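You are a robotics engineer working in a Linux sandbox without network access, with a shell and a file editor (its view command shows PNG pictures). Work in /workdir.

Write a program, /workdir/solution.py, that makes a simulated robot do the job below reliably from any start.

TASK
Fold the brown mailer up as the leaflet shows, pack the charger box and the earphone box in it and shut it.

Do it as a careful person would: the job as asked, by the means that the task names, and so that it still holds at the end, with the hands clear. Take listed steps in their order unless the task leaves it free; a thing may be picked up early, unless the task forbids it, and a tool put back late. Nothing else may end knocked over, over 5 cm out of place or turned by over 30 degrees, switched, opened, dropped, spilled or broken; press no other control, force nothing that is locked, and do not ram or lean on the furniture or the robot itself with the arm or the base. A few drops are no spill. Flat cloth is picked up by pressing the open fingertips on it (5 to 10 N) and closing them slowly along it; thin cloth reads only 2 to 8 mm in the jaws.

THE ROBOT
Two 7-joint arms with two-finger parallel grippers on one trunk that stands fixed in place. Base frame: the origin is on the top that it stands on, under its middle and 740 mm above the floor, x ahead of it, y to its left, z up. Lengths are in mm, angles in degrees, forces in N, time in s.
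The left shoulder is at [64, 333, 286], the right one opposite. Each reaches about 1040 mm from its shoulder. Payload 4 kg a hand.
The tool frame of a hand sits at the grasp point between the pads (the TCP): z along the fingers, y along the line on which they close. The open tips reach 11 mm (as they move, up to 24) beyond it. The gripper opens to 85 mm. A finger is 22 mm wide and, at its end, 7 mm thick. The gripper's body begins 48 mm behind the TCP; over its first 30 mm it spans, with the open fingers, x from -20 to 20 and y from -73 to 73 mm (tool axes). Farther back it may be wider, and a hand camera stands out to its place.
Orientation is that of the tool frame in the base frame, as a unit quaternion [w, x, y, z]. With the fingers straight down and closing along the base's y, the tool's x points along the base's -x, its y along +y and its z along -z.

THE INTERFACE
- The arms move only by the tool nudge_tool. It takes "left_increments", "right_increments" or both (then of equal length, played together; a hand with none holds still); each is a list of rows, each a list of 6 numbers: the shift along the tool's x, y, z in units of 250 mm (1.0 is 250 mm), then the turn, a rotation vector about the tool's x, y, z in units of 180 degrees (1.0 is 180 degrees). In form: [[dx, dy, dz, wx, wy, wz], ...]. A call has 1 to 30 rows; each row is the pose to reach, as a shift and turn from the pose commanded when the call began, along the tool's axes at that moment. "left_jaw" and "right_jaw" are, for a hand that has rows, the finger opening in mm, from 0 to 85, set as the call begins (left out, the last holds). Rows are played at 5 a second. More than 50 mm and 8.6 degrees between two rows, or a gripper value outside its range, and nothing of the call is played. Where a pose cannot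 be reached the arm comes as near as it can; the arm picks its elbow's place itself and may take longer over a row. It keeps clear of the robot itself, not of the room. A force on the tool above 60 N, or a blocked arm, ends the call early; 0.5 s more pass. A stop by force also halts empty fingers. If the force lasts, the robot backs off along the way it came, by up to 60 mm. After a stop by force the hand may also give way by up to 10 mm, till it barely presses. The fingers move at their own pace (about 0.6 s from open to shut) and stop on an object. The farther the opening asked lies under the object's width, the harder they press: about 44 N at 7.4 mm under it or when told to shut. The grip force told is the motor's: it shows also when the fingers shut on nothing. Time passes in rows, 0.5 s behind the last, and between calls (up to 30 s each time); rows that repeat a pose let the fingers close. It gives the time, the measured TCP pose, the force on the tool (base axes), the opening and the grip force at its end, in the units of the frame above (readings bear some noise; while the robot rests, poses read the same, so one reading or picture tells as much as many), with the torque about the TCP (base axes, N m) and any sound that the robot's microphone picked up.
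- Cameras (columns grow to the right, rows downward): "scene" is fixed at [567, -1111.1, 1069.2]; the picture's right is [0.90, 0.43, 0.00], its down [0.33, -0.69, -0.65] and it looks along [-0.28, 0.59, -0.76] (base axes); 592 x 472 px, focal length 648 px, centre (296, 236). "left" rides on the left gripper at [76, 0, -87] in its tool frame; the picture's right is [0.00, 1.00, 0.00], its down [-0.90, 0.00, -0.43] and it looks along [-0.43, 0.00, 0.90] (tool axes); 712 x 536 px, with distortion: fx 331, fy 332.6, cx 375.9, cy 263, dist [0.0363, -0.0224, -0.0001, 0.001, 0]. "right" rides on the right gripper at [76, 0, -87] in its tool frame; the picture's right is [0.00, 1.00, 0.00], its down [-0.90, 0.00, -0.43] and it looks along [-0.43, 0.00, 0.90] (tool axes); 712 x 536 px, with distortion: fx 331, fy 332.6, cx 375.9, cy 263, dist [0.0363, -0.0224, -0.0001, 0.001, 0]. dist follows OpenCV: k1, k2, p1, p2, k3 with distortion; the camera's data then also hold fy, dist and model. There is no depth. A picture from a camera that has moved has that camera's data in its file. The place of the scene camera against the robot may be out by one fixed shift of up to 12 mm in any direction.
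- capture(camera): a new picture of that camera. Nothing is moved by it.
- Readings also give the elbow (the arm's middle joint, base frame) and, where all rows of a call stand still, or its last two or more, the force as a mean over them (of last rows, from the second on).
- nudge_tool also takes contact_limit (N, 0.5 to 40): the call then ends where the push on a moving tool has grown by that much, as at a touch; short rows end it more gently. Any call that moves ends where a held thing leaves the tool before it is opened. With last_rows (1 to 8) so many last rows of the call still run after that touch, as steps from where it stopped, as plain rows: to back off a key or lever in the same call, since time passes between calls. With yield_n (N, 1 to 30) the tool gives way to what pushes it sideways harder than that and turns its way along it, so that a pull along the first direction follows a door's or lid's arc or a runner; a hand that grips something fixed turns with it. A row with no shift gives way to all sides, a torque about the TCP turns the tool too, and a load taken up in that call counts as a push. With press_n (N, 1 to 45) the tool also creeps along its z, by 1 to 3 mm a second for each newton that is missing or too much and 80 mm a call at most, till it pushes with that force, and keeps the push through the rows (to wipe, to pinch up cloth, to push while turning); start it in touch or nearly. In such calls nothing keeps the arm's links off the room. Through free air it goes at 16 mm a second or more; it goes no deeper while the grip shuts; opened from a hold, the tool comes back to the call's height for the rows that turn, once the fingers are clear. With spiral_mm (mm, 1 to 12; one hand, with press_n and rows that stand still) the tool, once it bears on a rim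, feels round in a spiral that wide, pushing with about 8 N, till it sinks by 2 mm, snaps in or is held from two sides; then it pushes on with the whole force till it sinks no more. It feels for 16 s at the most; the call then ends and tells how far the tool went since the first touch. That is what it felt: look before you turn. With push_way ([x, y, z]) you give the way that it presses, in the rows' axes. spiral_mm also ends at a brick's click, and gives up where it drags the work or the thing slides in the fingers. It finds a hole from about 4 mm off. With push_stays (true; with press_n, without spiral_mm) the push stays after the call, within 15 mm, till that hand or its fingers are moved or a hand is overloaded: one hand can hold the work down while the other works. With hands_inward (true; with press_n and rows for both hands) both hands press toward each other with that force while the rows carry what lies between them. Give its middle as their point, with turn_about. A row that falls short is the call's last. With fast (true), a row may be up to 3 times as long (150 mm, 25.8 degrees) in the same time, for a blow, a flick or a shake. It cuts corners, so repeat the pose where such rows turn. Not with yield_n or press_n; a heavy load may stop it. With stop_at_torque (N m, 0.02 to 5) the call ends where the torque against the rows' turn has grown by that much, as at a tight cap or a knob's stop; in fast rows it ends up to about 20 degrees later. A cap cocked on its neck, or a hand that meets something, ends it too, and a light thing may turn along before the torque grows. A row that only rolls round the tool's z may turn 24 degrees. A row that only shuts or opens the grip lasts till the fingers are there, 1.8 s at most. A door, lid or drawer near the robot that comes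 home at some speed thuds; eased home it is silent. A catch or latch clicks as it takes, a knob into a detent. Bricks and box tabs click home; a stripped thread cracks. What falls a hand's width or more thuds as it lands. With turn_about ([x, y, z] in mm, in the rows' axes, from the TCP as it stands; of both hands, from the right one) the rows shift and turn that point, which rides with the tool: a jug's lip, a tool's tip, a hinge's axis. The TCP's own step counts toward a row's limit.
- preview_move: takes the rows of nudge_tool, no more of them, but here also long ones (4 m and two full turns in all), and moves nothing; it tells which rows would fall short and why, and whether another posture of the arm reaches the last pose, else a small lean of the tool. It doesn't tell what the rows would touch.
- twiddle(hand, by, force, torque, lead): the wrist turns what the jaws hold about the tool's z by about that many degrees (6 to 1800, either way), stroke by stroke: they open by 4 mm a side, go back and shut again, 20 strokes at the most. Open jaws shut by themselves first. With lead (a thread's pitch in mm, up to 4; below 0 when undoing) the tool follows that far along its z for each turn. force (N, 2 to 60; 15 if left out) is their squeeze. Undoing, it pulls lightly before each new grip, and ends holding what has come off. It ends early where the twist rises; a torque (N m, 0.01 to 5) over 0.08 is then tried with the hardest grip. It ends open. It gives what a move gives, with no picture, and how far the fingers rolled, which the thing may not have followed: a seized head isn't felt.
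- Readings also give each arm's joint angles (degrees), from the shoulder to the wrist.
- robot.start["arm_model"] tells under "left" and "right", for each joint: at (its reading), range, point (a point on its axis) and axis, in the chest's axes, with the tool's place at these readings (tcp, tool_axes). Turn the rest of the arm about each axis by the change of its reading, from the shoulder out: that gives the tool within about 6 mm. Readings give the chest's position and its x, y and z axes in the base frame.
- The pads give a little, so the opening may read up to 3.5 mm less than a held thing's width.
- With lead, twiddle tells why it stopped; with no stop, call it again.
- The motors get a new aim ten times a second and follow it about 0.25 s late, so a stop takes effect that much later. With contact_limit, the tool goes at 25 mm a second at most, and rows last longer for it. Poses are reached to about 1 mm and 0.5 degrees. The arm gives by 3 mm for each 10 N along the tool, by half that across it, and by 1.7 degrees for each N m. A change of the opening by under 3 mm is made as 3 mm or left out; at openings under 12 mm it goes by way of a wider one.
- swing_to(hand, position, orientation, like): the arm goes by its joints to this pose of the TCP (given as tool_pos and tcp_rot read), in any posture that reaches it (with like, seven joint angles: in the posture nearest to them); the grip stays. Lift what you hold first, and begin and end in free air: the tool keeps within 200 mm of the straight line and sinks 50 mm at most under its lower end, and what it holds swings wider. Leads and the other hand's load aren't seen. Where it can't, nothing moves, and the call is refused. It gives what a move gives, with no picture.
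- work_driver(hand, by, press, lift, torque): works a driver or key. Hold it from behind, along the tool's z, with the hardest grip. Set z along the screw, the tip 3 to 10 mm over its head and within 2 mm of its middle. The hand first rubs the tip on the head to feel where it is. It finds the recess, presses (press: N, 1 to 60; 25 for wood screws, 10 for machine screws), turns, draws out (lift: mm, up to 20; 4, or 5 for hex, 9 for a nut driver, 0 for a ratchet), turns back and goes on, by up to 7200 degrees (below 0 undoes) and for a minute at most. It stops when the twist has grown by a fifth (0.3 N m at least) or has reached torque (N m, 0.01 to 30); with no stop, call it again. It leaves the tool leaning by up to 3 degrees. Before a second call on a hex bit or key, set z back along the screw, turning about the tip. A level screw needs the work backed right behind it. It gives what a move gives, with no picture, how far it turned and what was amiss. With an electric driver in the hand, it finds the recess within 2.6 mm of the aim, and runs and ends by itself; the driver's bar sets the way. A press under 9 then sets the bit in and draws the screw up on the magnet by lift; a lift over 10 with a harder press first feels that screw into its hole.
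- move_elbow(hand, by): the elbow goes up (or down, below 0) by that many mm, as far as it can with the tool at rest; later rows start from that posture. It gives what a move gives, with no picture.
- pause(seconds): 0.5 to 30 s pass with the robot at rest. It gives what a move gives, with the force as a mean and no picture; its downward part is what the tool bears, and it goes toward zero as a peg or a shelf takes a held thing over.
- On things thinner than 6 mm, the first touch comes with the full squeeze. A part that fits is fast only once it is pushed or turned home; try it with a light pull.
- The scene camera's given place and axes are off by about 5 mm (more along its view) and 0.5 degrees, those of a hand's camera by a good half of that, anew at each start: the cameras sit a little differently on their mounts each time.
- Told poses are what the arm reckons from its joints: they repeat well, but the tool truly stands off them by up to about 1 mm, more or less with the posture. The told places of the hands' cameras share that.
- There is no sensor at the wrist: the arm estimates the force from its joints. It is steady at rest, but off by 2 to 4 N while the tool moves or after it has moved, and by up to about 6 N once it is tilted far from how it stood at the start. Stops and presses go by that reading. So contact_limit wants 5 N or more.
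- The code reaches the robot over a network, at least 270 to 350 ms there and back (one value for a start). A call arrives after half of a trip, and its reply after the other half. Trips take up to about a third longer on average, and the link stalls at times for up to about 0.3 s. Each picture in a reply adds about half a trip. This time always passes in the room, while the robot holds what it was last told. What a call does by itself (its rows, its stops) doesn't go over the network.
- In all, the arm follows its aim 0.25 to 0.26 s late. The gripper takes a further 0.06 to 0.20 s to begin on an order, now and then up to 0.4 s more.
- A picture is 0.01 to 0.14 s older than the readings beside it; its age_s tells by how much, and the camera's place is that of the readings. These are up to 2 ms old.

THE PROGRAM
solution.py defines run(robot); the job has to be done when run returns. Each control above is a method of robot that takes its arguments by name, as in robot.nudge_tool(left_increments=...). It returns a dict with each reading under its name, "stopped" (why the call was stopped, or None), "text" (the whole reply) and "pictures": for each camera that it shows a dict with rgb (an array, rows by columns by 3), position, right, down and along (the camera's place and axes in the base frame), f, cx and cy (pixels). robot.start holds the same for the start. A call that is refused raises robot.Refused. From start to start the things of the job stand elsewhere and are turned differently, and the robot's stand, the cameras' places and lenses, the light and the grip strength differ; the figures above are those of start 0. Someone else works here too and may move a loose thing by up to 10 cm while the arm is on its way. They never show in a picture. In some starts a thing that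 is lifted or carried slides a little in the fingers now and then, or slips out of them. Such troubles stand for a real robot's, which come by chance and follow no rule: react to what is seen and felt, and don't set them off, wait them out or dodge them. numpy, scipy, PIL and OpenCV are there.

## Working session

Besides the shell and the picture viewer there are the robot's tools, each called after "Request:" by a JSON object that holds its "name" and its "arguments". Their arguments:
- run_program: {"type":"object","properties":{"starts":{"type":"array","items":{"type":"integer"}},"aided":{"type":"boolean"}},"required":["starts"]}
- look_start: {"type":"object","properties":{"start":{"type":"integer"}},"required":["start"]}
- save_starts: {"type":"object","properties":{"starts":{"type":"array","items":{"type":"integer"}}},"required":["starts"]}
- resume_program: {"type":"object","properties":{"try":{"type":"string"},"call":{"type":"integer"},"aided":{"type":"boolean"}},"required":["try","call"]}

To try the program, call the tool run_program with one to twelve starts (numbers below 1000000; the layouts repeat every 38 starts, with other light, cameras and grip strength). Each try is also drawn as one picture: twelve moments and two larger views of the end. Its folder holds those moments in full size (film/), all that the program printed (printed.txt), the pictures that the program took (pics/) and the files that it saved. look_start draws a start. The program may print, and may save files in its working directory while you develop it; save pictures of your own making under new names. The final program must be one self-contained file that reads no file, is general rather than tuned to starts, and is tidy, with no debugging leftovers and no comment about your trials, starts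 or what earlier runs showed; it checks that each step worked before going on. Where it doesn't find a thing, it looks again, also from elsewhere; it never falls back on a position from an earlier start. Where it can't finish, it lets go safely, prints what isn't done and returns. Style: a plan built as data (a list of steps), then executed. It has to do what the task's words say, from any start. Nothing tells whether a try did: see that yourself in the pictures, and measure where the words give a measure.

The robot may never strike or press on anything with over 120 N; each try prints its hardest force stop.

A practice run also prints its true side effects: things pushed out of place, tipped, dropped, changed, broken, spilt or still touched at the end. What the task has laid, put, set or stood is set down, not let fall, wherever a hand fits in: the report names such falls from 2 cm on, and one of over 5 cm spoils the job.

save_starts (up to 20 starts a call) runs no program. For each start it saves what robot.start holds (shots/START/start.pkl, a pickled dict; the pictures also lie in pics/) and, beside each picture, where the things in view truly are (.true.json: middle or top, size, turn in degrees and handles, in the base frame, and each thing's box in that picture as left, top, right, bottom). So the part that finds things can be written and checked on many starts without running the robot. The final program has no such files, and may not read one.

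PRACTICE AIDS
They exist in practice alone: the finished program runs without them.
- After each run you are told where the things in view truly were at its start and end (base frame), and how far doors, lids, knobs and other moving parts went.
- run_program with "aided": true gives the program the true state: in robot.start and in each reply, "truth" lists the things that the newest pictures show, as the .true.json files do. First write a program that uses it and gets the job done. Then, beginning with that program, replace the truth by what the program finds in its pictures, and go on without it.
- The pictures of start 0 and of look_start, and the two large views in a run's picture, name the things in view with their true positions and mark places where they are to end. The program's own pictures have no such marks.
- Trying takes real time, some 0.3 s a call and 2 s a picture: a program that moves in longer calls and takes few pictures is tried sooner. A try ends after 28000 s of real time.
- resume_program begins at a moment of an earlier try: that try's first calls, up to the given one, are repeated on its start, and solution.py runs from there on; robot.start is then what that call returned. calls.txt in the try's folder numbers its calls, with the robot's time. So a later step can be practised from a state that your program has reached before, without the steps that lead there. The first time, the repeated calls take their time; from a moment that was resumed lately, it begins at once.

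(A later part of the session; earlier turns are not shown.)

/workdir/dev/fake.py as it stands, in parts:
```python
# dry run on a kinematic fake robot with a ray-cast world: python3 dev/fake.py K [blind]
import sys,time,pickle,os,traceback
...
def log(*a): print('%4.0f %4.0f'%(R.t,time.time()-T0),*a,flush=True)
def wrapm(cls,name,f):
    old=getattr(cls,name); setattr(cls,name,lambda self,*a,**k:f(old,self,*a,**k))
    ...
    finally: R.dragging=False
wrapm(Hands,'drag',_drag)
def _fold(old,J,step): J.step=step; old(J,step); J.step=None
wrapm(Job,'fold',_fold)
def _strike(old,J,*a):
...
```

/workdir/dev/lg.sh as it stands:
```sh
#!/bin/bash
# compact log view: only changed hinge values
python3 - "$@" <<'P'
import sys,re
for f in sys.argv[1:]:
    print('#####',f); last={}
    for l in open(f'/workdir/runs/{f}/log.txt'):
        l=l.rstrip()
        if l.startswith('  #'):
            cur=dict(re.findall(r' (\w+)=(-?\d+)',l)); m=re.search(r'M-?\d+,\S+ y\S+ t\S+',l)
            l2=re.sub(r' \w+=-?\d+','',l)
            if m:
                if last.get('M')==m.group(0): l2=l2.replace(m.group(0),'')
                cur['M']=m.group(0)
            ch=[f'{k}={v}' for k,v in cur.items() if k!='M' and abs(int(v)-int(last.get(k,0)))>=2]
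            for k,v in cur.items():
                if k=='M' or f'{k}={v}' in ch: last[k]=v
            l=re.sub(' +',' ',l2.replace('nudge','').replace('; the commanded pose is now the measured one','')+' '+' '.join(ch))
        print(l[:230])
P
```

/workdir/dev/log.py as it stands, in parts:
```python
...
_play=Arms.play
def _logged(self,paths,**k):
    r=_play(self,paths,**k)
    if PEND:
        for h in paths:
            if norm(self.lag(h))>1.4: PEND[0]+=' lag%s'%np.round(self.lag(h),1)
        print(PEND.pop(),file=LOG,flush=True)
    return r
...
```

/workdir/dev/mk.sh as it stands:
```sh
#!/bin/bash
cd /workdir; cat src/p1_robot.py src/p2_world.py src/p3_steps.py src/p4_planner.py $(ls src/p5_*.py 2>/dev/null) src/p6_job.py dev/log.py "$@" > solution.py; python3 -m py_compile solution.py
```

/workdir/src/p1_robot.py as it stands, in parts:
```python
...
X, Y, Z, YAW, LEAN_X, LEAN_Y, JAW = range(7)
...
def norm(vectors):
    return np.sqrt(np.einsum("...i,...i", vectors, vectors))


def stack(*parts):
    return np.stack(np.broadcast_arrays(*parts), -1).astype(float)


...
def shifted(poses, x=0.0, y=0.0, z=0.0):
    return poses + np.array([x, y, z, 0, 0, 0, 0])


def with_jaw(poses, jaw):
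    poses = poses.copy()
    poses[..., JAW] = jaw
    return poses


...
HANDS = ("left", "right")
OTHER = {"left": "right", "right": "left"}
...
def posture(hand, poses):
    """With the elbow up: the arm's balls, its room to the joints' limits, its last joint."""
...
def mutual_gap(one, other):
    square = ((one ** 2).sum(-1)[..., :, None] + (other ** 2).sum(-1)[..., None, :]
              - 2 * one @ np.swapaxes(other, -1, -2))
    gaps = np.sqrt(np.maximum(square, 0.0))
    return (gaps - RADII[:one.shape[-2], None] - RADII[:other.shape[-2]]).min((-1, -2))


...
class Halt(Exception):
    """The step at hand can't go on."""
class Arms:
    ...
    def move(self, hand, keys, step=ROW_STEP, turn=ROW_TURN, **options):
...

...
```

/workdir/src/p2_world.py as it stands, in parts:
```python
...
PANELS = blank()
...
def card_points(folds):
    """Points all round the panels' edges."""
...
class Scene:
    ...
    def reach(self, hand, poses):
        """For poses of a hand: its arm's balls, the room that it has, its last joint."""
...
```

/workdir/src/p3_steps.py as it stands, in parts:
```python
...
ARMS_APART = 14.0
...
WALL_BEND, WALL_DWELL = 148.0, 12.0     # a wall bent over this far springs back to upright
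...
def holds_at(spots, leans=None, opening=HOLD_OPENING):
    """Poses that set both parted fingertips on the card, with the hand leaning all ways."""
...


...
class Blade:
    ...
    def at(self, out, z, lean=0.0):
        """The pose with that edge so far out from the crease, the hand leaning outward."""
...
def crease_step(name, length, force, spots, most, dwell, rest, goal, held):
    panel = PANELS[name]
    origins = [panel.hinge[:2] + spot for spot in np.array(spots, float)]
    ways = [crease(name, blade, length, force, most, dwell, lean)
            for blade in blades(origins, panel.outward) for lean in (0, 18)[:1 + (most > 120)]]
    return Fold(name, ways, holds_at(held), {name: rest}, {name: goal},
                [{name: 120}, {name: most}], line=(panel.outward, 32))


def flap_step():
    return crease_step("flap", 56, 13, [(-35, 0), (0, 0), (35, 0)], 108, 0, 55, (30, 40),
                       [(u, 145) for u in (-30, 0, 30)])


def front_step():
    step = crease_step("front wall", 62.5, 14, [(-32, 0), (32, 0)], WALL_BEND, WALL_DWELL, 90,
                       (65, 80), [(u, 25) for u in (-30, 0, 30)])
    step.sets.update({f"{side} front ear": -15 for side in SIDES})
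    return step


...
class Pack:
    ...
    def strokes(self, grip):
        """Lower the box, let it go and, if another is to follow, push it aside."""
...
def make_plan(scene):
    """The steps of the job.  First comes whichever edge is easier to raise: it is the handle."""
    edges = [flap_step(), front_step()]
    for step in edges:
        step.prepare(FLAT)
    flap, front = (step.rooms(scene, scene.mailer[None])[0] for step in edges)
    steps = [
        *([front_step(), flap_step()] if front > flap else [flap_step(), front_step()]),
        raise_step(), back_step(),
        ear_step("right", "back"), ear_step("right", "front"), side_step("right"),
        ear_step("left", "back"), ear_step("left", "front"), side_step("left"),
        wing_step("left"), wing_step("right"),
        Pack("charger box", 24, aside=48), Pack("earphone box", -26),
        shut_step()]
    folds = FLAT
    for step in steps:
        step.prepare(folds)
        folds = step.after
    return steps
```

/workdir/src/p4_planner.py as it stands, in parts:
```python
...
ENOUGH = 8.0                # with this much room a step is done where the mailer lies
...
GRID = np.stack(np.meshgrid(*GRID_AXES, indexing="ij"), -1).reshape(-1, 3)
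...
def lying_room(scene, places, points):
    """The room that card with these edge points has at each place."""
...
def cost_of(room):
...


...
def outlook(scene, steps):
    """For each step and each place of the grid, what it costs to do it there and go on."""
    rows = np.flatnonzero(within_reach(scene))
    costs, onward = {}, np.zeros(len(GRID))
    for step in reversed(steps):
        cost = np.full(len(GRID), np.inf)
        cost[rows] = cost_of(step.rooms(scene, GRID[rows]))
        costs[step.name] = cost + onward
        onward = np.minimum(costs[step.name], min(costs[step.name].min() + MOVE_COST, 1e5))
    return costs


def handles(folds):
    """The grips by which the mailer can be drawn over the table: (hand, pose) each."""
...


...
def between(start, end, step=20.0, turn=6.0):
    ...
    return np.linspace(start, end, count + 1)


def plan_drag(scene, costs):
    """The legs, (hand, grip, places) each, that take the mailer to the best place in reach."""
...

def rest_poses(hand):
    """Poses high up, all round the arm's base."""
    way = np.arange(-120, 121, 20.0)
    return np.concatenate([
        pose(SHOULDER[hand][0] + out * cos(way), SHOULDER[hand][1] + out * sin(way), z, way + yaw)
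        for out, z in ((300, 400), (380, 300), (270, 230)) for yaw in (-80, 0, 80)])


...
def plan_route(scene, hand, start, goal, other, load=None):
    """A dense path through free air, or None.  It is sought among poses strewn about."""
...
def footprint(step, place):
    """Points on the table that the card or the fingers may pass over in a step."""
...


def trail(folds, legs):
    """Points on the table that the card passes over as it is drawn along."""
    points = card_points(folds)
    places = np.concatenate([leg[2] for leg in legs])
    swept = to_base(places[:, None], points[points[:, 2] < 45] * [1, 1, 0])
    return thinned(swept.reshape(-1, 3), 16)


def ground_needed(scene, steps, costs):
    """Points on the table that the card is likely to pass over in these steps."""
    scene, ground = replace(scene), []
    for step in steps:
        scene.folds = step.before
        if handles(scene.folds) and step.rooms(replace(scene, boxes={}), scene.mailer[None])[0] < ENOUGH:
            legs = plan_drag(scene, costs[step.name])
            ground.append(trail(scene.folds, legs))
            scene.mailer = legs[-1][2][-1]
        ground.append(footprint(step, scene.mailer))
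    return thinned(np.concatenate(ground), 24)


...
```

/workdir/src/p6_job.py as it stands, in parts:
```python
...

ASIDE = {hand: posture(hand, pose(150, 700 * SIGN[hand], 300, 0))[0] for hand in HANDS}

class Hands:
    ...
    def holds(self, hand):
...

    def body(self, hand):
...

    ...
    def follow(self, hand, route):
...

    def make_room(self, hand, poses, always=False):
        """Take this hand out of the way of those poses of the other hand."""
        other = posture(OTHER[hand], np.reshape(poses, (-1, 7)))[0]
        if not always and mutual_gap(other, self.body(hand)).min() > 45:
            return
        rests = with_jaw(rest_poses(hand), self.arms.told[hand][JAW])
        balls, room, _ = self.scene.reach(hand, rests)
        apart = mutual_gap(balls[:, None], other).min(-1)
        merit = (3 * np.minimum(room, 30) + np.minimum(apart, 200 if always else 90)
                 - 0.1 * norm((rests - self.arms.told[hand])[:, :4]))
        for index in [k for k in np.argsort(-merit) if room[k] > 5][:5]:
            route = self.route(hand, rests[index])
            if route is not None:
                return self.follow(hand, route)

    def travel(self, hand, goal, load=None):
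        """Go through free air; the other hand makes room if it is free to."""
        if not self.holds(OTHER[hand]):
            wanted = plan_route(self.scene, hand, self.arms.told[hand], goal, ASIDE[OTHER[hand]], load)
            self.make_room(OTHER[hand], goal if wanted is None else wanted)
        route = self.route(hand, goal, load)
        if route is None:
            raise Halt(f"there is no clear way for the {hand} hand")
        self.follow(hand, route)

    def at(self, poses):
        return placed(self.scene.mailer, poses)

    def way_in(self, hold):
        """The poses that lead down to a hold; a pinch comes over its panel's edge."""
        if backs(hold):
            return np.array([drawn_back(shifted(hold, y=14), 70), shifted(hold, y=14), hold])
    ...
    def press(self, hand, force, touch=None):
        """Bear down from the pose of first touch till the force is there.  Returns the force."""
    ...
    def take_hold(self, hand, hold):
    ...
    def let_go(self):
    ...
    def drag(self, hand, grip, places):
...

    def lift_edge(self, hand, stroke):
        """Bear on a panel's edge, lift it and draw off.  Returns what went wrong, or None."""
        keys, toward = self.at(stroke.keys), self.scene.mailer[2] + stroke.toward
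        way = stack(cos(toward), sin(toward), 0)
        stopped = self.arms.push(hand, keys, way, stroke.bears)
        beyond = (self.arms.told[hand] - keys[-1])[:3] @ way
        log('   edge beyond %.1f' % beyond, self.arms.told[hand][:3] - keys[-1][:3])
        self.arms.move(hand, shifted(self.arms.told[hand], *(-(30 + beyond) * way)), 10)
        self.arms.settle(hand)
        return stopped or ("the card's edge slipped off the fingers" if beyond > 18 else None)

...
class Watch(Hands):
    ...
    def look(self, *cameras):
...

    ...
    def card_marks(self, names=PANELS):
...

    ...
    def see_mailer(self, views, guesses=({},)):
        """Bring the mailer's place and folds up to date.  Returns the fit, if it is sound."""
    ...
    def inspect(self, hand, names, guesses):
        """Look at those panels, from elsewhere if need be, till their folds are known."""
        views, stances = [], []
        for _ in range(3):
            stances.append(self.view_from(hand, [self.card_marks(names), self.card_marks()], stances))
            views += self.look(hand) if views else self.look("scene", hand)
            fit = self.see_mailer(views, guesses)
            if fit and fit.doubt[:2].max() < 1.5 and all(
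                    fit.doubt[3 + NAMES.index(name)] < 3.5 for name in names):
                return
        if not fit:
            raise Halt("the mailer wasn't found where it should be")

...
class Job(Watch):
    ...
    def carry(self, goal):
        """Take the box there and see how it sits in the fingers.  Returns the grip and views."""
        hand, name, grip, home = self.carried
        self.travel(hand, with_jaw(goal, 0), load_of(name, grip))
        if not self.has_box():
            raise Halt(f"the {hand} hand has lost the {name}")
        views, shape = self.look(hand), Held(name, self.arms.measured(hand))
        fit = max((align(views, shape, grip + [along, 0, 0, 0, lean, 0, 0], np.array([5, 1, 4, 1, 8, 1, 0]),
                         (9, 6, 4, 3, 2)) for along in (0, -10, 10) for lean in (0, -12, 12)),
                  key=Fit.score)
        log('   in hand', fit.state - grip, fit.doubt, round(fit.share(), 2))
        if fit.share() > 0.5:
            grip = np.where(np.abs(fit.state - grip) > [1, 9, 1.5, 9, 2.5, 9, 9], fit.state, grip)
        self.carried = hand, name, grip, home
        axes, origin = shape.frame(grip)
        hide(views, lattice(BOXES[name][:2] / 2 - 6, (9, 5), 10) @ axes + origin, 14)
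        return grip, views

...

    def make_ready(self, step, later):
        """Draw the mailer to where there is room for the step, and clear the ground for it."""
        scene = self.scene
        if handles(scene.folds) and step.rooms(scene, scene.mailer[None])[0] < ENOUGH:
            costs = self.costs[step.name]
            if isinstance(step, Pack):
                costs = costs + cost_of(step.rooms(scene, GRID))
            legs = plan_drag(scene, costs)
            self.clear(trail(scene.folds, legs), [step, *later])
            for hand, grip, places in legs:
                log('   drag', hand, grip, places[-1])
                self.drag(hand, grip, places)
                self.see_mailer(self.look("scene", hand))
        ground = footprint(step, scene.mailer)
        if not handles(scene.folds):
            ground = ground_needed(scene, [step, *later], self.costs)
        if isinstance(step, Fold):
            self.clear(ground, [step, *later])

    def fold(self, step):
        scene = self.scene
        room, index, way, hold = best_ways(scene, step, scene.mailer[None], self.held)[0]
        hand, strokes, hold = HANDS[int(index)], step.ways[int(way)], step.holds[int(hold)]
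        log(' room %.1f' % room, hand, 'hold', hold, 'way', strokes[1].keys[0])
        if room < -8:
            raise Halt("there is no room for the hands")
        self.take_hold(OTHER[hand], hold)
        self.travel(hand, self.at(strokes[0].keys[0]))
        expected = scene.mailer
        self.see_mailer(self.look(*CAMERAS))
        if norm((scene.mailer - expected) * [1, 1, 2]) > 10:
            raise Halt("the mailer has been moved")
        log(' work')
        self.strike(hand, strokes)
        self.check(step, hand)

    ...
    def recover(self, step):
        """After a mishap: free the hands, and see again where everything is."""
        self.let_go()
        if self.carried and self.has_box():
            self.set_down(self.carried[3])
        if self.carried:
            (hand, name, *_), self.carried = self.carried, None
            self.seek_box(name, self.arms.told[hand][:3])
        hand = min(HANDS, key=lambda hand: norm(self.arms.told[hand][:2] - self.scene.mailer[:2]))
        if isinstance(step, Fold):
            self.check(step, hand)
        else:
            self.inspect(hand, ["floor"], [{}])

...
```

```bash
cd /workdir; python3 - <<'P'
p='src/p4_planner.py'; s=open(p).read()
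s=s.replace('''def rest_poses(hand):''','''SHOVES = stack(*np.meshgrid(*2 * [np.arange(-150, 151, 30.0)]), 0).reshape(-1, 3)
SHOVERS = with_jaw(shifted(holds_at([(0, 70)], [(0, 0), (0, 90)] + [(14, way) for way in range(0, 360, 45)]),
                           z=4), 0)


def plan_shove(scene, step):
    """What it costs to get room for a step by sliding the flat blank, and the stroke for it."""
    shares = np.linspace(0, 2, 9)[:, None, None]
    lying = lying_room(scene, (scene.mailer + shares * SHOVES).reshape(-1, 3), card_points(scene.folds))
    clear = np.cumprod(lying.reshape(len(shares), -1) >= min(lying[0], 0) - 1, 0)
    length = norm(SHOVES)
    costs = cost_of(step.rooms(scene, scene.mailer + SHOVES)) + length + 200 * (length > 0)
    best = np.where(clear[4], costs, np.inf).argmin()
    if not clear[4, best] or np.isinf(costs[best]):
        return np.inf, np.zeros(3)
    return costs[best], SHOVES[best] * (2 if clear[8, best] and length[best] < 90 else 1)


def rest_poses(hand):''')
s=s.replace('''    for step in reversed(steps):
        cost = np.full(len(GRID), np.inf)''','''    for step in reversed(steps):
        cost = np.full(len(GRID), np.inf)''')
open(p,'w').write(s)

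p='src/p3_steps.py'; s=open(p).read()
s=s.replace('''    flap, front = (step.rooms(scene, scene.mailer[None])[0] for step in edges)
    steps = [
        *([front_step(), flap_step()] if front > flap else [flap_step(), front_step()]),''','''    flap, front = (plan_shove(scene, step)[0] for step in edges)
    steps = [
        *([front_step(), flap_step()] if front < flap else [flap_step(), front_step()]),''')
s=s.replace('''[(-32, 0), (32, 0)], WALL_BEND, WALL_DWELL, 90,
                       (65, 80), [(u, 25) for u in (-30, 0, 30)])''','''(-60, -32, 32, 60), WALL_BEND, WALL_DWELL, 90,
                       (65, 80), [(u, 25) for u in (-60, -30, 0, 30, 60)])''')
s=s.replace("[(-35, 0), (0, 0), (35, 0)], 108","(-35, 0, 35), 108")
s=s.replace("origins = [panel.hinge[:2] + spot for spot in np.array(spots, float)]","origins = [(u, panel.hinge[Y]) for u in spots]")
open(p,'w').write(s)

p='src/p6_job.py'; s=open(p).read()
s=s.replace('''        merit = (3 * np.minimum(room, 30) + np.minimum(apart, 200 if always else 90)
''','''        merit = (3 * np.minimum(room, 30) + 6 * np.minimum(apart, 35) + np.minimum(apart, 200 if always else 90)
''')
old=s[s.index("    def travel(self, hand, goal, load=None):"):s.index("    def at(self, poses):")]
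new='''    def travel(self, hand, goal, load=None):
        """Go through free air; the other hand makes room if it is free to."""
        other, route, gap = OTHER[hand], None, 0
        if not self.holds(other):
            route = plan_route(self.scene, hand, self.arms.told[hand], goal, ASIDE[other], load)
            wanted = np.reshape(goal if route is None else route, (-1, 7))
            self.make_room(other, wanted)
            gap = mutual_gap(posture(hand, wanted)[0], self.body(other)).min()
        if route is None or gap < 40:
            detour = self.route(hand, goal, load)
            route = route if detour is None and gap > ARMS_APART else detour
        if route is None:
            raise Halt(f"there is no clear way for the {hand} hand")
        self.follow(hand, route)

'''
s=s.replace(old,new)
s=s.replace('''    def lift_edge(self, hand, stroke):''','''    def shove(self, stroke):
        """Press on the flat blank and slide; it follows about half the way.  Returns the hand."""
        starts = self.at(SHOVERS)
        paths = np.array([shifted(starts, *(share * stroke[:2])) for share in np.linspace(0, 1, 5)])
        rooms = np.array([np.minimum(self.scene.reach(hand, paths)[1].min(0), 70) for hand in HANDS])
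        index, choice = np.unravel_index((rooms - norm(starts[:, LEAN_X:JAW])).argmax(), rooms.shape)
        hand, start = HANDS[index], starts[choice]
        self.let_go()
        self.make_room(OTHER[hand], paths[:, choice])
        self.travel(hand, shifted(start, z=60))
        self.arms.move(hand, shifted(start, z=6), 15)
        self.press(hand, SHOVE_FORCE, start)
        self.arms.move(hand, shifted(self.arms.told[hand], *stroke[:2]), 10)
        self.arms.move(hand, shifted(self.arms.told[hand], z=100), 25)
        self.scene.mailer = self.scene.mailer + stroke / 2
        return hand

    def lift_edge(self, hand, stroke):''')
s=s.replace('''ASIDE = {hand''','''SHOVE_FORCE = 16.0
ASIDE = {hand''')
old=s[s.index("    def make_ready(self, step, later):"):s.index("    def fold(self, step):")]
new='''    def cramped(self, step):
        return step.rooms(self.scene, self.scene.mailer[None])[0] < ENOUGH

    def make_ready(self, step, later):
        """Bring the mailer to where there is room for the step, and clear the ground for it."""
        scene, steps = self.scene, [step, *later]
        if handles(scene.folds) and self.cramped(step):
            costs = self.costs[step.name]
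            if isinstance(step, Pack):
                costs = costs + cost_of(step.rooms(scene, GRID))
            legs = plan_drag(scene, costs)
            self.clear(trail(scene.folds, np.concatenate([leg[2] for leg in legs])), steps)
            for hand, grip, places in legs:
                log('   drag', hand, grip, places[-1])
                self.drag(hand, grip, places)
                self.see_mailer(self.look("scene", hand))
        for _ in range(0 if handles(scene.folds) else 4):
            stroke = plan_shove(scene, step)[1]
            if stroke.any():
                log('   shove', stroke)
                self.clear(trail(scene.folds, between(scene.mailer, scene.mailer + stroke)), steps)
                self.inspect(self.shove(stroke), [], [{}])
            if not stroke.any() or not self.cramped(step):
                break
        if isinstance(step, Fold):
            self.clear(footprint(step, scene.mailer) if handles(scene.folds)
                       else ground_needed(scene, steps, self.costs), steps)

'''
s=s.replace(old,new)
s=s.replace('''        self.take_hold(OTHER[hand], hold)
        self.travel(hand, self.at(strokes[0].keys[0]))
        expected''','''        try:
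            self.take_hold(OTHER[hand], hold)
            self.travel(hand, self.at(strokes[0].keys[0]))
        except Halt:
            step.awkward[int(way)] += 6
            step.awkward[:, int(take)] += 12
            raise
        expected''').replace("room, index, way, hold = best_ways","room, index, way, take = best_ways").replace("step.holds[int(hold)]","step.holds[int(take)]")
s=s.replace("[self.card_marks(names), self.card_marks()], stances)","[self.card_marks(names or PANELS), self.card_marks()], stances)")
s=s.replace('self.inspect(hand, ["floor"], [{}])','self.inspect(hand, [], [{}])')
open(p,'w').write(s)

p='src/p4_planner.py'; s=open(p).read()
s=s.replace('''def trail(folds, legs):''','''def trail(folds, places):''').replace('''    places = np.concatenate([leg[2] for leg in legs])
''','')
s=s.replace('''            legs = plan_drag(scene, costs[step.name])
            ground.append(trail(scene.folds, legs))
            scene.mailer = legs[-1][2][-1]''','''            places = np.concatenate([leg[2] for leg in plan_drag(scene, costs[step.name])])
            ground.append(trail(scene.folds, places))
            scene.mailer = places[-1]''')
open(p,'w').write(s)

p='dev/fake.py'; s=open(p).read()
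s=s.replace("wrapm(Hands,'drag',_drag)","""wrapm(Hands,'drag',_drag)
def _shove(old,J,st): h=old(J,st); R.w.mailer=R.w.mailer+st*.45; return h
wrapm(Hands,'shove',_shove)""")
open(p,'w').write(s)
P
rm -f /tmp/outlook_*; export OMP_NUM_THREADS=1 OPENBLAS_NUM_THREADS=1; (timeout 400 python3 dev/fake.py 4 blind > /tmp/f4.txt 2>&1 &) ; timeout 400 python3 dev/fake.py 23 blind > /tmp/f23.txt 2>&1; sleep 15; grep -h "drag\|shove\|park\|room\|HALT\|Stop\|END\|rror\|mailer is" /tmp/f4.txt /tmp/f23.txt | cut -c1-100
```

```text
  13   99    shove [   0. -120.    0.]
  13  100    parks charger box left [ 0.  0.  5.  0.  0.  0. 74.] [280. 720. -60.]
  58  102  room 24.4 left hold [-60.  25.   3. 120. -15.  26.  44.] way [ -32. -140.   -1.  -90.    
 110  103    drag right [  0.  -56.5  26.    0.    0.    0.   34. ] [280. 120.   0.]
 127  103  room 29.7 left hold [  0. 145.   3. 210. -26. -15.  44.] way [  0.  305.9   1.4  90.   20
 170  103  room 26.1 left hold [-188.    0.   -1.  180.    0.    0.   62.] way [-50. 228.  26.   0. 
 206  104  room 12.9 left hold [-188.     0.     2.8  135.   -19.8   19.8   62. ] way [-72.   81.5  
 250  111  room 29.6 left hold [-52.  -56.5  26.  180.  -12.   -0.   34. ] way [138.  108.4  16.   2
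 286  116  room 43.0 left hold [-52.  -56.5  26.  180.  -12.   -0.   34. ] way [ 138. -109.   27.  3
 306  116  room 15.6 left hold [-52.  -56.5  26.  180.  -24.   -0.   34. ] way [120.  47. 128. -90. 
 383  117    drag right [  0.  -56.5  26.    0.   24.    0.   34. ] [ 280. -320.   90.]
 412  117  room 29.8 right hold [ 52.  -56.5  26.    0.   12.    0.   34. ] way [-138.   108.4   16.
 454  118  room 42.3 right hold [ 52.  -56.5  26.    0.   12.    0.   34. ] way [-138. -109.   27.  
 474  118  room 30.0 right hold [ 52.  -56.5  26.    0.   24.    0.   34. ] way [-120.   47.  128.  
 551  118  room 28.8 right hold [ 52.  -56.5  26.    0.   24.    0.   34. ] way [-135.9  105.   116.
 581  118  room 13.0 left hold [-25.  -56.5  26.  180.  -12.   -0.   34. ] way [135.9 105.  116.    
 621  122    drag right [  0.  -56.5  26.    0.   24.    0.   34. ] [ 240. -120.  150.]
 646  123  room [  30.    29.    28.    30.    29.    28.  -248.4 -235.5 -264.4 -457.7 -471.2 -441.3
 687  123  room [-112.7 -131.7  -89.1   30.    29.    28.   -71.4  -52.5  -94.5 -353.  -369.9 -332.1
 725  124  room 25.3 left hold [-50.   69.6  42.   90.  -32.9  19.    0. ] way [-41.5  57.4 196.6 18
The mailer is folded, packed and shut.
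 783  124 END calls 248 pics 85
  13  150    shove [-90.  60.   0.]
  13  154    parks earphone box right [ 0.  0.  5.  0. 36.  0. 74.] [  80. -600.  -30.]
  47  161    parks charger box right [  0.   0.   5. 180.   0.   0.  74.] [ 360. -480.   60.]
  72  161  room 19.3 right hold [ 30. 145.   3. 270.  -0. -30.  44.] way [  0.  305.9   1.4 270.  -2
 122  162    drag left [  0.  228.9  26.    0.   24.    0.   34. ] [240. 160. -60.]
 143  162  room 24.9 right hold [-30.  25.   3.  90.   0.  30.  44.] way [ -60. -140.   -1.  -90.   
 200  162  room 30.3 left hold [168.    0.    2.8 180.   28.    0.   62. ] way [ 50. 228.  26.   0. 
 239  163  room 28.6 left hold [188.    0.    0.9   0.   14.    0.   62. ] way [ 72.   81.5  48.6 18
 286  164    drag left [  0.  -56.5  26.    0.   24.    0.   34. ] [360. 320. 105.]
 307  165  room 30.1 left hold [-52.  -56.5  26.  180.  -12.   -0.   34. ] way [138.  108.4  16.   2
 344  165  room 43.1 left hold [-52.  -56.5  26.  180.  -12.   -0.   34. ] way [ 138. -109.   27.  3
 368  165  room 29.1 left hold [-52.  -56.5  26.  180.  -36.   -0.   34. ] way [120.  47. 128. -90. 
 451  165  room 20.5 right hold [ 52.  -56.5  26.    0.    0.    0.   34. ] way [-138.  105.   16.  
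 481  166  room 35.8 right hold [ 52.  -56.5  26.    0.    0.    0.   34. ] way [-138. -109.   27.  
 501  167    drag right [  0.  -56.5  26.  180.  -24.   -0.   34. ] [320. 280.  90.]
 519  167  room 27.5 right hold [ 52.  -56.5  26.    0.   24.    0.   34. ] way [-120.   47.  128.  
 599  168  room 28.6 right hold [ 52.  -56.5  26.    0.   24.    0.   34. ] way [-135.9  103.   116.
 623  168  room 28.6 left hold [-52.  -56.5  26.  180.   -0.   -0.   34. ] way [135.9 105.  116.    
 665  173    drag right [  0.  -56.5  26.    0.    0.    0.   34. ] [320. 240.  60.]
 687  173  room [ -58.5  -48.2  -71.6 -236.9 -248.8 -222.3  -16.6  -20.4  -14.6   30.    29.    28. 
 730  174  room [-287.2 -297.3 -274.9 -142.3 -134.4 -152.4   30.    29.    28.   -24.7  -25.7  -21.2
 769  174  room 26.8 right hold [ 50.   69.6  42.  270.   32.9  19.    0. ] way [ 41.5  57.4 196.6  
The mailer is folded, packed and shut.
 825  175 END calls 261 pics 89
```

```bash
cd /workdir; dev/mk.sh dev/h.py; rm -rf /tmp/src_042; cp -r src /tmp/src_042
mkdir -p /tmp/dry; cat > /tmp/dryall.sh <<'P'
#!/bin/bash
cd /workdir; export OMP_NUM_THREADS=1 OPENBLAS_NUM_THREADS=1
for k in "$@"; do timeout 3000 nice -n 19 python3 dev/fake.py $k blind > /tmp/dry/$k.txt 2>&1; done
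P
chmod +x /tmp/dryall.sh; nohup setsid /tmp/dryall.sh 2 3 5 6 11 12 17 18 21 24 29 32 34 35 37 0 1 8 9 10 14 15 16 19 20 22 25 26 27 28 30 31 33 36 >/dev/null 2>&1 &
nohup setsid bash -c 'for i in $(seq 20); do sleep 120; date; top -b -n1 | head -12 | tail -10; done' > /tmp/top.txt 2>&1 &
```

```text
(no output)
```

Request:
{"name": "run_program", "arguments": {"starts": [61,83], "aided": true}}

```text
start 61: the program ran to its end; ended at 199 s after 74 calls; force stops 0; side effects: none; picture: runs/042_start61/film.png
truly, at the start (base frame, mm): brown mailer middle [110.0, -161.0, 2.0], turned -106.0 degrees; charger box middle [146.0, 201.0, 10.0], turned 133.0 degrees; brown mailer inside top [114.0, -162.0, 3.0], turned -106.0 degrees; earphone box middle [5.0, -448.0, 9.0], turned -59.0 degrees; mailer leaflet middle [517.0, -159.0, 133.0], turned -102.0 degrees; brown mailer left lid wing middle [308.0, -103.0, 2.0], turned to 0.0 degrees (shut 90.0, open 0.0); brown mailer left back ear middle [226.0, -69.0, 2.0], turned to 0.0 degrees (shut 90.0, open 0.0); brown mailer tuck flap middle [357.0, -232.0, 2.0], turned to -0.0 degrees (shut 90.0, open 0.0); brown mailer lid middle [277.0, -209.0, 2.0], turned to -0.0 degrees (shut 90.0, open 0.0); brown mailer back wall middle [194.0, -185.0, 2.0], turned to -0.0 degrees (shut 90.0, open 0.0); brown mailer left wall top middle [156.0, -2.0, 2.0], turned to 0.0 degrees (shut 90.0, open 0.0); brown mailer left inner wall middle [165.0, 31.0, 2.0], turned to 0.0 degrees (shut 90.0, open 0.0); brown mailer left outer wall middle [146.0, -36.0, 2.0], turned to -0.0 degrees (shut 90.0, open 0.0); brown mailer right lid wing middle [247.0, -315.0, 2.0], turned to 0.0 degrees (shut 90.0, open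 0.0); brown mailer left front ear middle [60.0, -21.0, 2.0], turned to -0.0 degrees (shut 90.0, open 0.0); brown mailer right back ear middle [160.0, -300.0, 2.0], turned to 0.0 degrees (shut 90.0, open 0.0)
truly, at the end (base frame, mm): brown mailer middle [66.0, -121.0, 2.0], turned -105.0 degrees; charger box middle [360.0, -480.0, 10.0], turned -90.0 degrees; brown mailer inside top [70.0, -122.0, 3.0], turned -105.0 degrees; earphone box middle [74.0, -600.0, 9.0], turned 0.0 degrees; brown mailer back wall middle [151.0, -144.0, 2.0], turned to -0.1 degrees (shut 90.0, open 0.0); brown mailer lid middle [234.0, -167.0, 2.0], turned to 0.1 degrees (shut 90.0, open 0.0); brown mailer right back ear middle [118.0, -260.0, 2.0], turned to 0.4 degrees (shut 90.0, open 0.0); brown mailer right lid wing middle [206.0, -273.0, 2.0], turned to 0.5 degrees (shut 90.0, open 0.0); brown mailer tuck flap middle [302.0, -185.0, 25.0], turned to 56.1 degrees (shut 90.0, open 0.0); brown mailer left lid wing middle [263.0, -60.0, 2.0], turned to 0.4 degrees (shut 90.0, open 0.0); brown mailer left back ear middle [181.0, -28.0, 2.0], turned to 0.3 degrees (shut 90.0, open 0.0); brown mailer right outer wall middle [32.0, -247.0, 2.0], turned to 0.0 degrees (shut 90.0, open 0.0); brown mailer right wall top middle [23.0, -280.0, 2.0], turned to -0.0 degrees (shut 90.0, open 0.0); mailer leaflet middle [517.0, -159.0, 133.0], turned -102.0 degrees; brown mailer left outer wall middle [100.0, 4.0, 2.0], turned to 0.0 degrees (shut 90.0, open 0.0); brown mailer right inner wall middle [14.0, -314.0, 2.0], turned to -0.0 degrees (shut 90.0, open 0.0)
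truly, parts that move: brown mailer left lid wing turns from 90 (shut) to 0 (open) degrees: 0 at the start, 0 to 0.4 on the way, 0.4 at the end; brown mailer left back ear turns from 90 (shut) to 0 (open) degrees: 0 at the start, 0 to 0.3 on the way, 0.3 at the end; brown mailer tuck flap turns from 90 (shut) to 0 (open) degrees: -0 at the start, -0 to 107 on the way, 56.1 at the end; brown mailer lid turns from 90 (shut) to 0 (open) degrees: -0 at the start, -0 to 0.1 on the way, 0.1 at the end; brown mailer back wall turns from 90 (shut) to 0 (open) degrees: -0 at the start, -0.1 to -0 on the way, -0.1 at the end; brown mailer left wall top turns from 90 (shut) to 0 (open) degrees: 0 at the start, 0 to 0 on the way, -0 at the end; brown mailer left inner wall turns from 90 (shut) to 0 (open) degrees: 0 at the start, 0 to 0 on the way, -0 at the end; brown mailer left outer wall turns from 90 (shut) to 0 (open) degrees: -0 at the start, -0 to -0 on the way, 0 at the end
, self.by_anchor(hold, self.way_in(hold)[::-1]), 20)
    ~~~~~~~~~~~~~~^^^^^^^^^^^^^^^^^^^^^^^^^^^^^^^^^^^^^^^^^^^^^^^^^^^^^^^^^
  File "solution.py", line 325, in move
    return self.play({hand: self.path(hand, keys, step, turn)}, **options)
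           ~~~~~~~~~^^^^^^^^^^^^^^^^^^^^^^^^^^^^^^^^^^^^^^^^^^^^^^^^^^^^^^
  File "solution.py", line 2457, in _logged
    r=_play(self,paths,**k)
  File "solution.py", line 309, in play
    return self.play(rest, excuses - 1, **options)
           ~~~~~~~~~^^^^^^^^^^^^^^^^^^^^^^^^^^^^^^
TypeError: _logged() takes 2 positional arguments but 3 were given

start 83: the program ran to its end; ended at 114 s after 40 calls; force stops 0; side effects: none; picture: runs/042_start83/film.png
truly, at the start (base frame, mm): brown mailer middle [230.0, -406.0, 2.0], turned -54.0 degrees; charger box middle [96.0, -102.0, 10.0], turned 64.0 degrees; brown mailer inside top [233.0, -404.0, 3.0], turned -54.0 degrees; earphone box middle [603.0, -584.0, 9.0], turned -9.0 degrees; mailer leaflet middle [585.0, -152.0, 133.0], turned -48.0 degrees; brown mailer right back ear middle [370.0, -453.0, 2.0], turned to 0.0 degrees (shut 90.0, open 0.0); brown mailer right lid wing middle [436.0, -394.0, 2.0], turned to 0.0 degrees (shut 90.0, open 0.0); brown mailer right wall top middle [326.0, -540.0, 2.0], turned to 0.0 degrees (shut 90.0, open 0.0); brown mailer right outer wall middle [306.0, -512.0, 2.0], turned to -0.0 degrees (shut 90.0, open 0.0); brown mailer right inner wall middle [346.0, -568.0, 2.0], turned to 0.0 degrees (shut 90.0, open 0.0); brown mailer back wall middle [302.0, -355.0, 2.0], turned to -0.0 degrees (shut 90.0, open 0.0); brown mailer lid middle [372.0, -304.0, 2.0], turned to -0.0 degrees (shut 90.0, open 0.0); brown mailer tuck flap middle [439.0, -256.0, 2.0], turned to -0.0 degrees (shut 90.0, open 0.0); brown mailer right front ear middle [229.0, -554.0, 2.0], turned to -0.0 degrees (shut 90.0, open 0.0); brown mailer left lid wing middle [308.0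, -215.0, 2.0], turned to 0.0 degrees (shut 90.0, open 0.0); brown mailer front wall middle [159.0, -457.0, 2.0], turned to 0.0 degrees (shut 90.0, open 0.0)
truly, at the end (base frame, mm): brown mailer middle [230.0, -406.0, 2.0], turned -54.0 degrees; charger box middle [96.0, -102.0, 10.0], turned 64.0 degrees; brown mailer inside top [233.0, -404.0, 3.0], turned -54.0 degrees; earphone box middle [603.0, -584.0, 9.0], turned -9.0 degrees; brown mailer right lid wing middle [436.0, -393.0, 2.0], turned to 0.6 degrees (shut 90.0, open 0.0); brown mailer back wall middle [301.0, -355.0, 2.0], turned to -0.1 degrees (shut 90.0, open 0.0); brown mailer lid middle [371.0, -304.0, 2.0], turned to 0.1 degrees (shut 90.0, open 0.0); brown mailer right back ear middle [370.0, -453.0, 2.0], turned to 0.3 degrees (shut 90.0, open 0.0); brown mailer tuck flap middle [429.0, -263.0, 24.0], turned to 54.7 degrees (shut 90.0, open 0.0); mailer leaflet middle [585.0, -152.0, 133.0], turned -48.0 degrees; brown mailer right outer wall middle [306.0, -512.0, 2.0], turned to 0.0 degrees (shut 90.0, open 0.0); brown mailer right wall top middle [326.0, -540.0, 2.0], turned to -0.0 degrees (shut 90.0, open 0.0); brown mailer left lid wing middle [307.0, -215.0, 2.0], turned to 0.2 degrees (shut 90.0, open 0.0); brown mailer left back ear middle [230.0, -258.0, 2.0], turned to 0.1 degrees (shut 90.0, open 0.0); brown mailer right inner wall middle [346.0, -568.0, 2.0], turned to -0.0 degrees (shut 90.0, open 0.0); brown mailer right front ear middle [230.0, -554.0, 2.0], turned to 0.0 degrees (shut 90.0, open 0.0)
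truly, parts that move: brown mailer right back ear turns from 90 (shut) to 0 (open) degrees: 0 at the start, 0 to 0.3 on the way, 0.3 at the end; brown mailer right lid wing turns from 90 (shut) to 0 (open) degrees: 0 at the start, 0 to 0.6 on the way, 0.6 at the end; brown mailer right wall top turns from 90 (shut) to 0 (open) degrees: 0 at the start, 0 to 0 on the way, -0 at the end; brown mailer right outer wall turns from 90 (shut) to 0 (open) degrees: -0 at the start, -0 to -0 on the way, 0 at the end; brown mailer right inner wall turns from 90 (shut) to 0 (open) degrees: 0 at the start, 0 to 0 on the way, -0 at the end; brown mailer back wall turns from 90 (shut) to 0 (open) degrees: -0 at the start, -0.1 to -0 on the way, -0.1 at the end; brown mailer lid turns from 90 (shut) to 0 (open) degrees: -0 at the start, -0 to 0.1 on the way, 0.1 at the end; brown mailer tuck flap turns from 90 (shut) to 0 (open) degrees: -0 at the start, -0 to 106 on the way, 54.7 at the end
, self.by_anchor(hold, self.way_in(hold)[::-1]), 20)
    ~~~~~~~~~~~~~~^^^^^^^^^^^^^^^^^^^^^^^^^^^^^^^^^^^^^^^^^^^^^^^^^^^^^^^^^
  File "solution.py", line 325, in move
    return self.play({hand: self.path(hand, keys, step, turn)}, **options)
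           ~~~~~~~~~^^^^^^^^^^^^^^^^^^^^^^^^^^^^^^^^^^^^^^^^^^^^^^^^^^^^^^
  File "solution.py", line 2457, in _logged
    r=_play(self,paths,**k)
  File "solution.py", line 309, in play
    return self.play(rest, excuses - 1, **options)
           ~~~~~~~~~^^^^^^^^^^^^^^^^^^^^^^^^^^^^^^
TypeError: _logged() takes 2 positional arguments but 3 were given
```

```bash
cd /workdir; sed -i 's/def _logged(self,paths,\*\*k):/def _logged(self,paths,*a,**k):/; s/r=_play(self,paths,\*\*k)/r=_play(self,paths,*a,**k)/' dev/log.py; cat /tmp/top.txt | head -40; dev/lg.sh 042_start61 | grep -v "^ *File\|^ *~\|^ *\^" | cut -c1-190 | head -130
```

```text
nohup: failed to run command 'setsid': No such file or directory
##### 042_start61
 #1 5s L20 g85.2R20 g85.2 l[0 0 1] r[0 0 0] M110,-161,2 y-106 t0 
 #2 9s L18 g85.2R18 g85.2 l[0 0 1] r[1 0 0] 
 #6 15s L14 g85.2R14 g85.2 l[3 2 0] r[0 1 -1] 
 #10 22s L9 g85.2 l[0 0 -3] r[0 1 -1] lag[ 0.8 -0.3 1.1] 
   view left [246.8 -84.4 240.9  30.1  21.4  21.   85. ]
 #12 27s L17 g85.2 l[0 1 -2] r[0 1 -1] 
 #13 29s move_ l[-1 0 -2] r[0 1 -1] left hand out of reach, approached as far as the arm can: row 1 
   view left [253.9 -73.6 235.7 -90.2  21.1  21.4  85. ]
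 #15 32s L9 g85.2 l[1 2 1] r[0 1 -1] 
 #16 35s R9 g85.2 l[1 2 2] r[1 1 0] lag[-1.3 -0.6 0.9] 
   view right [ 289.1 -181.4  240.7   29.9   30.     0.1   85. ]
 #18 40s R17 g85.2 l[1 2 2] r[1 0 0] 
   view right [ 253.8 -267.1  241.1  -90.3   20.9  -21.4   85. ]
calibrated [ 111.2 -160.6  254. ] [0.1 0.2 0. ] 0.56 {'scene': array([-2.6, -1.8,  0.8, -0.1,  0.3, -0.2]), 'left': array([-0.4, -0.9,  5.1,  0. ,  0.1,  0.3]), 'right': array([ 1.5, -1.4,  
   box earphone box [84. 97. 57. 54. 89. 50. 28. 28. 28. 80. 46. 28. 42. 41. 61. 53. 40. 37.] 0.69 [0.6 0.8 1.4]
   found earphone box [   7.2 -449.2  121.7] err [ 2.2 -1.2  0.7] z,tilt [9. 0.] in mailer [304.8 -21.8]
   box charger box [118.  85.  93.  86. 118.  66.  65.  50.  44.  68.  60.  41.  49.  44.  48.  52.  43.  38.] 0.67 [0.2 0.2 0.2]
   found charger box [147.5 200.6 132.9] err [ 1.5 -0.4 -0.1] z,tilt [10.  0.] in mailer [-357.9  -65.2]
== flap
   at call 19
   shove [-60.  60.   0.]
   parks earphone box right [  0.   0.   5. 180. -36.   0.  74.] [  80. -600. -180.]
 #20 74s R11 g74.0 l[1 1 1] r[3 1 0] 
   box earphone box [119.  85.  49.  39.  49.  47.  43.  54.  40.  40.  58.  56.  45.] 0.87 [0.3 0.3 0.6]
   found earphone box [   5.7 -447.7  121.6] err [0.7 0.3 0.6] z,tilt [9. 0.] in mailer [304.8 -21.8]
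 #22 77s R8 g74.0 l[1 1 1] r[2 0 1] 
 #23 79s R1 g49.1 l[1 1 1] r[2 -1 0] 
 #24 81s R5 g48.8 l[1 1 1] r[2 -1 -3] 
 #25 84s R10 g48.8 l[1 1 1] r[0 0 0] lag[-1.7 0.7 -0.1] 
   in hand [ 3.3 -0.3  3.3  0.1 -5.7 -0.1  0. ] [2.1 0.8 0.5 0.8 0.5 0.9 0. ] 0.69
   held err [ 4.9 -0.7  2.2] tilt 4.0
 #27 87s R6 g48.8 l[1 1 1] r[0 0 8] lag[ 0.7 -0.2 -2.3] 
 #28 89s R1 g74.8 l[1 1 1] r[0 0 2] lag[ 0.6 -0.1 -2.4] 
 #29 90s R3 g74.8 l[1 1 1] r[0 0 0] 
 #30 94s L9 g0.0 l[0 2 0] r[0 0 0] lag[-0.2 -1. 1.3] 
 #31 96s L4 g0.0 l[-1 1 0] r[0 0 0] 
 #32 97s L4 g0.0 l[0 3 10] r[0 0 0] lag[-0.5 1.2 -4.7] 
 #33 98s L1 g0.0 l[0 3 13] r[0 0 0] lag[-0.8 1.9 -7.2] 
 #34 99s L1 g0.0 l[0 5 17] r[0 0 0] lag[-0.9 2.4 -8.7] 
 #35 102s L9 g0.0 l[6 -4 16] r[0 0 0] M67,-123,2 y-105 t0 lag[-4.7 7.5 -8.5] 
 #36 104s L4 g0.0 l[0 1 0] r[0 0 0] M66,-121,2 y-105 t0 lag[1.1 1. 1.7] 
 #37 107s L8 g0.0 l[0 0 -1] r[0 0 0] 
   view left [216.3 -48.  241.1  30.1  21.2  21.5   0. ]
   see [38, 39] 0.9s 0.63 err [ 0.6  0.3 -0.1] Lbe -5/0
   parks charger box right [  0.   0.   5. 180.   0.   0.  74.] [ 360. -480.  -90.]
 #40 118s L7 g0.0 l[0 -1 1] r[0 0 0] 
 #41 123s R21 g74.8 l[0 -1 1] r[1 0 0] 
   box charger box [125.  18.  18.  18.  25.  18.  18.  33.  31.  30.  32.  26.  58.] 0.94 [0.3 0.3 0.5]
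   found charger box [146.7 201.2 133. ] err [0.7 0.2 0. ] z,tilt [10.  0.] in mailer [-331.7   -6.1]
 #43 126s R8 g74.8 l[0 -1 1] r[1 0 0] 
 #44 128s R1 g52.0 l[0 -1 1] r[1 0 0] 
 #45 130s R5 g52.0 l[0 -1 1] r[2 0 -2] lag[-0.1 0. -1.4] 
 #46 136s R22 g52.0 l[0 0 0] r[0 0 0] lag[1.6 0.4 2.9] 
 #47 138s move_ l[0 0 0] r[2 0 0] right hand out of reach, approached as far as the arm can: row 1 
   in hand [-0.8 -0.3  1.1  0.   0.2  0.1  0. ] [0.5 0.4 0.8 0.6 0.7 0.9 0. ] 0.85
   held err [0.7 0.7 0.9] tilt 0.0
 #49 141s R6 g52.0 l[0 0 0] r[2 0 4] 
 #50 143s R1 g74.0 l[0 0 0] r[2 1 0] 
 #51 144s R3 g74.0 l[0 0 0] r[4 0 0] 
 room 14.7 right hold [ 30. 145.   3. 270.  -0. -30.  44.] way [  0.  305.9   1.4 270.  -20.    0.    0. ]
 #52 149s L20 g44.5 l[1 1 1] r[4 0 0] 
 #53 153s L16 g44.5 l[2 0 0] r[4 0 0] lag[ 0.1 -2. 3.3] 
 #54 155s move_ l[3 0 0] r[4 1 0] left hand out of reach, approached as far as the arm can: row 1 
 #55 157s L5 g44.5 l[2 0 0] r[4 0 0] 
 #56 159s L6 g44.9 l[-1 6 22] r[4 0 0] lag[ 2.9 2.1 -12. ] 
 #57 160s L2 g45.2 l[-1 5 30] r[4 0 0] lag[ 2.5 3.5 -16.6] 
 #58 164s R11 g0.0 l[-1 5 30] r[1 0 1] 
 #59 166s move_ l[-1 5 30] r[0 0 1] right hand out of reach, approached as far as the arm can: row 1 
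   see [60, 61, 62] 0.6s 0.68 err [ 0.3 -0.9 -0.3]
 work
 #63 170s R3 g0.0 l[-1 5 30] r[2 0 1] 
 #64 172s R6 g0.0 l[-1 5 30] r[3 0 0] 
 #65 176s R17 g0.0 l[-1 5 30] r[3 1 1] lag[ 7. -2. 0.1] T=5
   edge beyond 7.3 [-7.   2.  -0.1]
 #66 178s R4 g0.0 l[-1 5 30] r[0 0 1] 
 #67 180s R6 g0.0 l[-1 5 30] r[8 -1 1] lag[-3. 0.1 -1. ] 
 #68 184s R18 g0.0 l[-1 5 30] r[5 -1 3] lag[-1. 0.8 -0.8] T=104
   short 1.3
 #69 186s R1 g0.0 l[-1 5 30] r[6 -1 2] T=107
   short -0.8
 #70 189s R12 g0.0 l[-1 5 30] r[2 1 0] T=56
 #71 194s R19 g0.0 l[-1 5 30] r[0 -1 -2] 
   view right [ 326.4 -205.4  133.7   30.3   29.7    0.1    0. ]
   see [72, 73] 1.0s 0.64 err [ 0.9 -0.3 -0. ]
== front wall
   at call 73
   drag left [  0.  228.9  26.    0.   24.    0.   34. ] [240. 160. 300.]
 #74 198s L6 g44.5 l[2 2 1] r[0 -1 -2] stopped in row 4 (left hand): the held thing left the tool 
Traceback (most recent call last):
TypeError: _logged() takes 2 positional arguments but 3 were given

END {'mailer': array([  66., -121., -105.]), 'folds': {'floor': 0.0, 'front wall': -0.0, 'back wall': -0.1, 'lid': 0.1, 'flap': 56.1, 'left front ear': 0.1, 'left back ear': 0.3, 'left wing'
```

```bash
cd /workdir; python3 - <<'P'
p='src/p6_job.py'; s=open(p).read()
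s=s.replace("grip = np.where(np.abs(fit.state - grip) > [1, 9, 1.5, 9, 2.5, 9, 9], fit.state, grip)","grip = np.where(np.abs(fit.state - grip) > 2.5 * fit.doubt + 0.5, fit.state, grip)")
open(p,'w').write(s)
P
dev/lg.sh 042_start83 | grep -v "^ #\|^ *File\|^ *~\|^ *\^" | cut -c1-230 | head -22; dev/mk.sh dev/h.py
nohup /tmp/dryall.sh 2 3 5 6 11 12 17 18 21 24 29 32 34 35 37 0 1 8 9 10 14 15 16 19 20 22 25 26 27 28 30 31 33 36 >/dev/null 2>&1 &
nohup bash -c 'for i in $(seq 10); do sleep 150; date; ps -eo pcpu,rss,time,args --sort=-pcpu | head -5 | cut -c1-120; done' > /tmp/top.txt 2>&1 &
sleep 1
```

```text
##### 042_start83
   view left [ 256.2 -311.4  164.2   59.9    0.1   30.3   85. ]
   view left [ 214.8 -323.3  263.2  -60.   -10.8   10.1   85. ]
   view right [ 397.9 -381.3  242.7    0.1   30.3   -0.1   85. ]
   view right [ 411.5 -374.4  233.8 -150.3   29.8    0.1   85. ]
calibrated [ 230.8 -406.1  305.6] [0.1 0.1 0. ] 0.59 {'scene': array([-10.3,  -0.1,   5.3,   0.2,  -0.3,   0.1]), 'left': array([-1. , -3.1, -2.8,  0. ,  0.2, -0.2]), 'right': array([-0.5, -2.2, -4.1, -0.2,  0.2,  0.1])}
   box earphone box [107. 107.  74.  83.  82.  76.  27.  27.  27.  46.  70.  27.  52.  76.  48.  35.  75.  71.] 0.62 [0.1 0.1 0.3]
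   found earphone box [ 603.7 -583.6   -8.6] err [0.7 0.4 0.4] z,tilt [9. 0.] in mailer [363.2 197.1]
   box charger box [110.  69. 110.  86.  84.  66.  54.  54.  52.  51.  56.  50.  56.  59.  43.  40.  57.  67.] 0.65 [0.1 0.1 0.2]
   found charger box [  96.9 -102.7   64.1] err [ 0.9 -0.7  0.1] z,tilt [10.  0.] in mailer [-324.7   70.3]
== flap
   at call 20
 room 22.2 left hold [ 30. 145.   3. 330.  26. -15.  44.] way [  0.  305.9   1.4 270.  -20.    0.    0. ]
   see [27, 28, 29] 0.7s 0.65 err [ 0.2  1.  -0.3]
 work
   edge beyond 3.0 [-3.  -1.   1.5]
   short 2.3
   short -0.5
   view left [ 470.7 -232.6   88.4 -144.3  -11.7   16.3    0. ]
   see [38, 39] 0.6s 0.54 err [ 0.2 -0.3 -0.1]
== front wall
   at call 39
```

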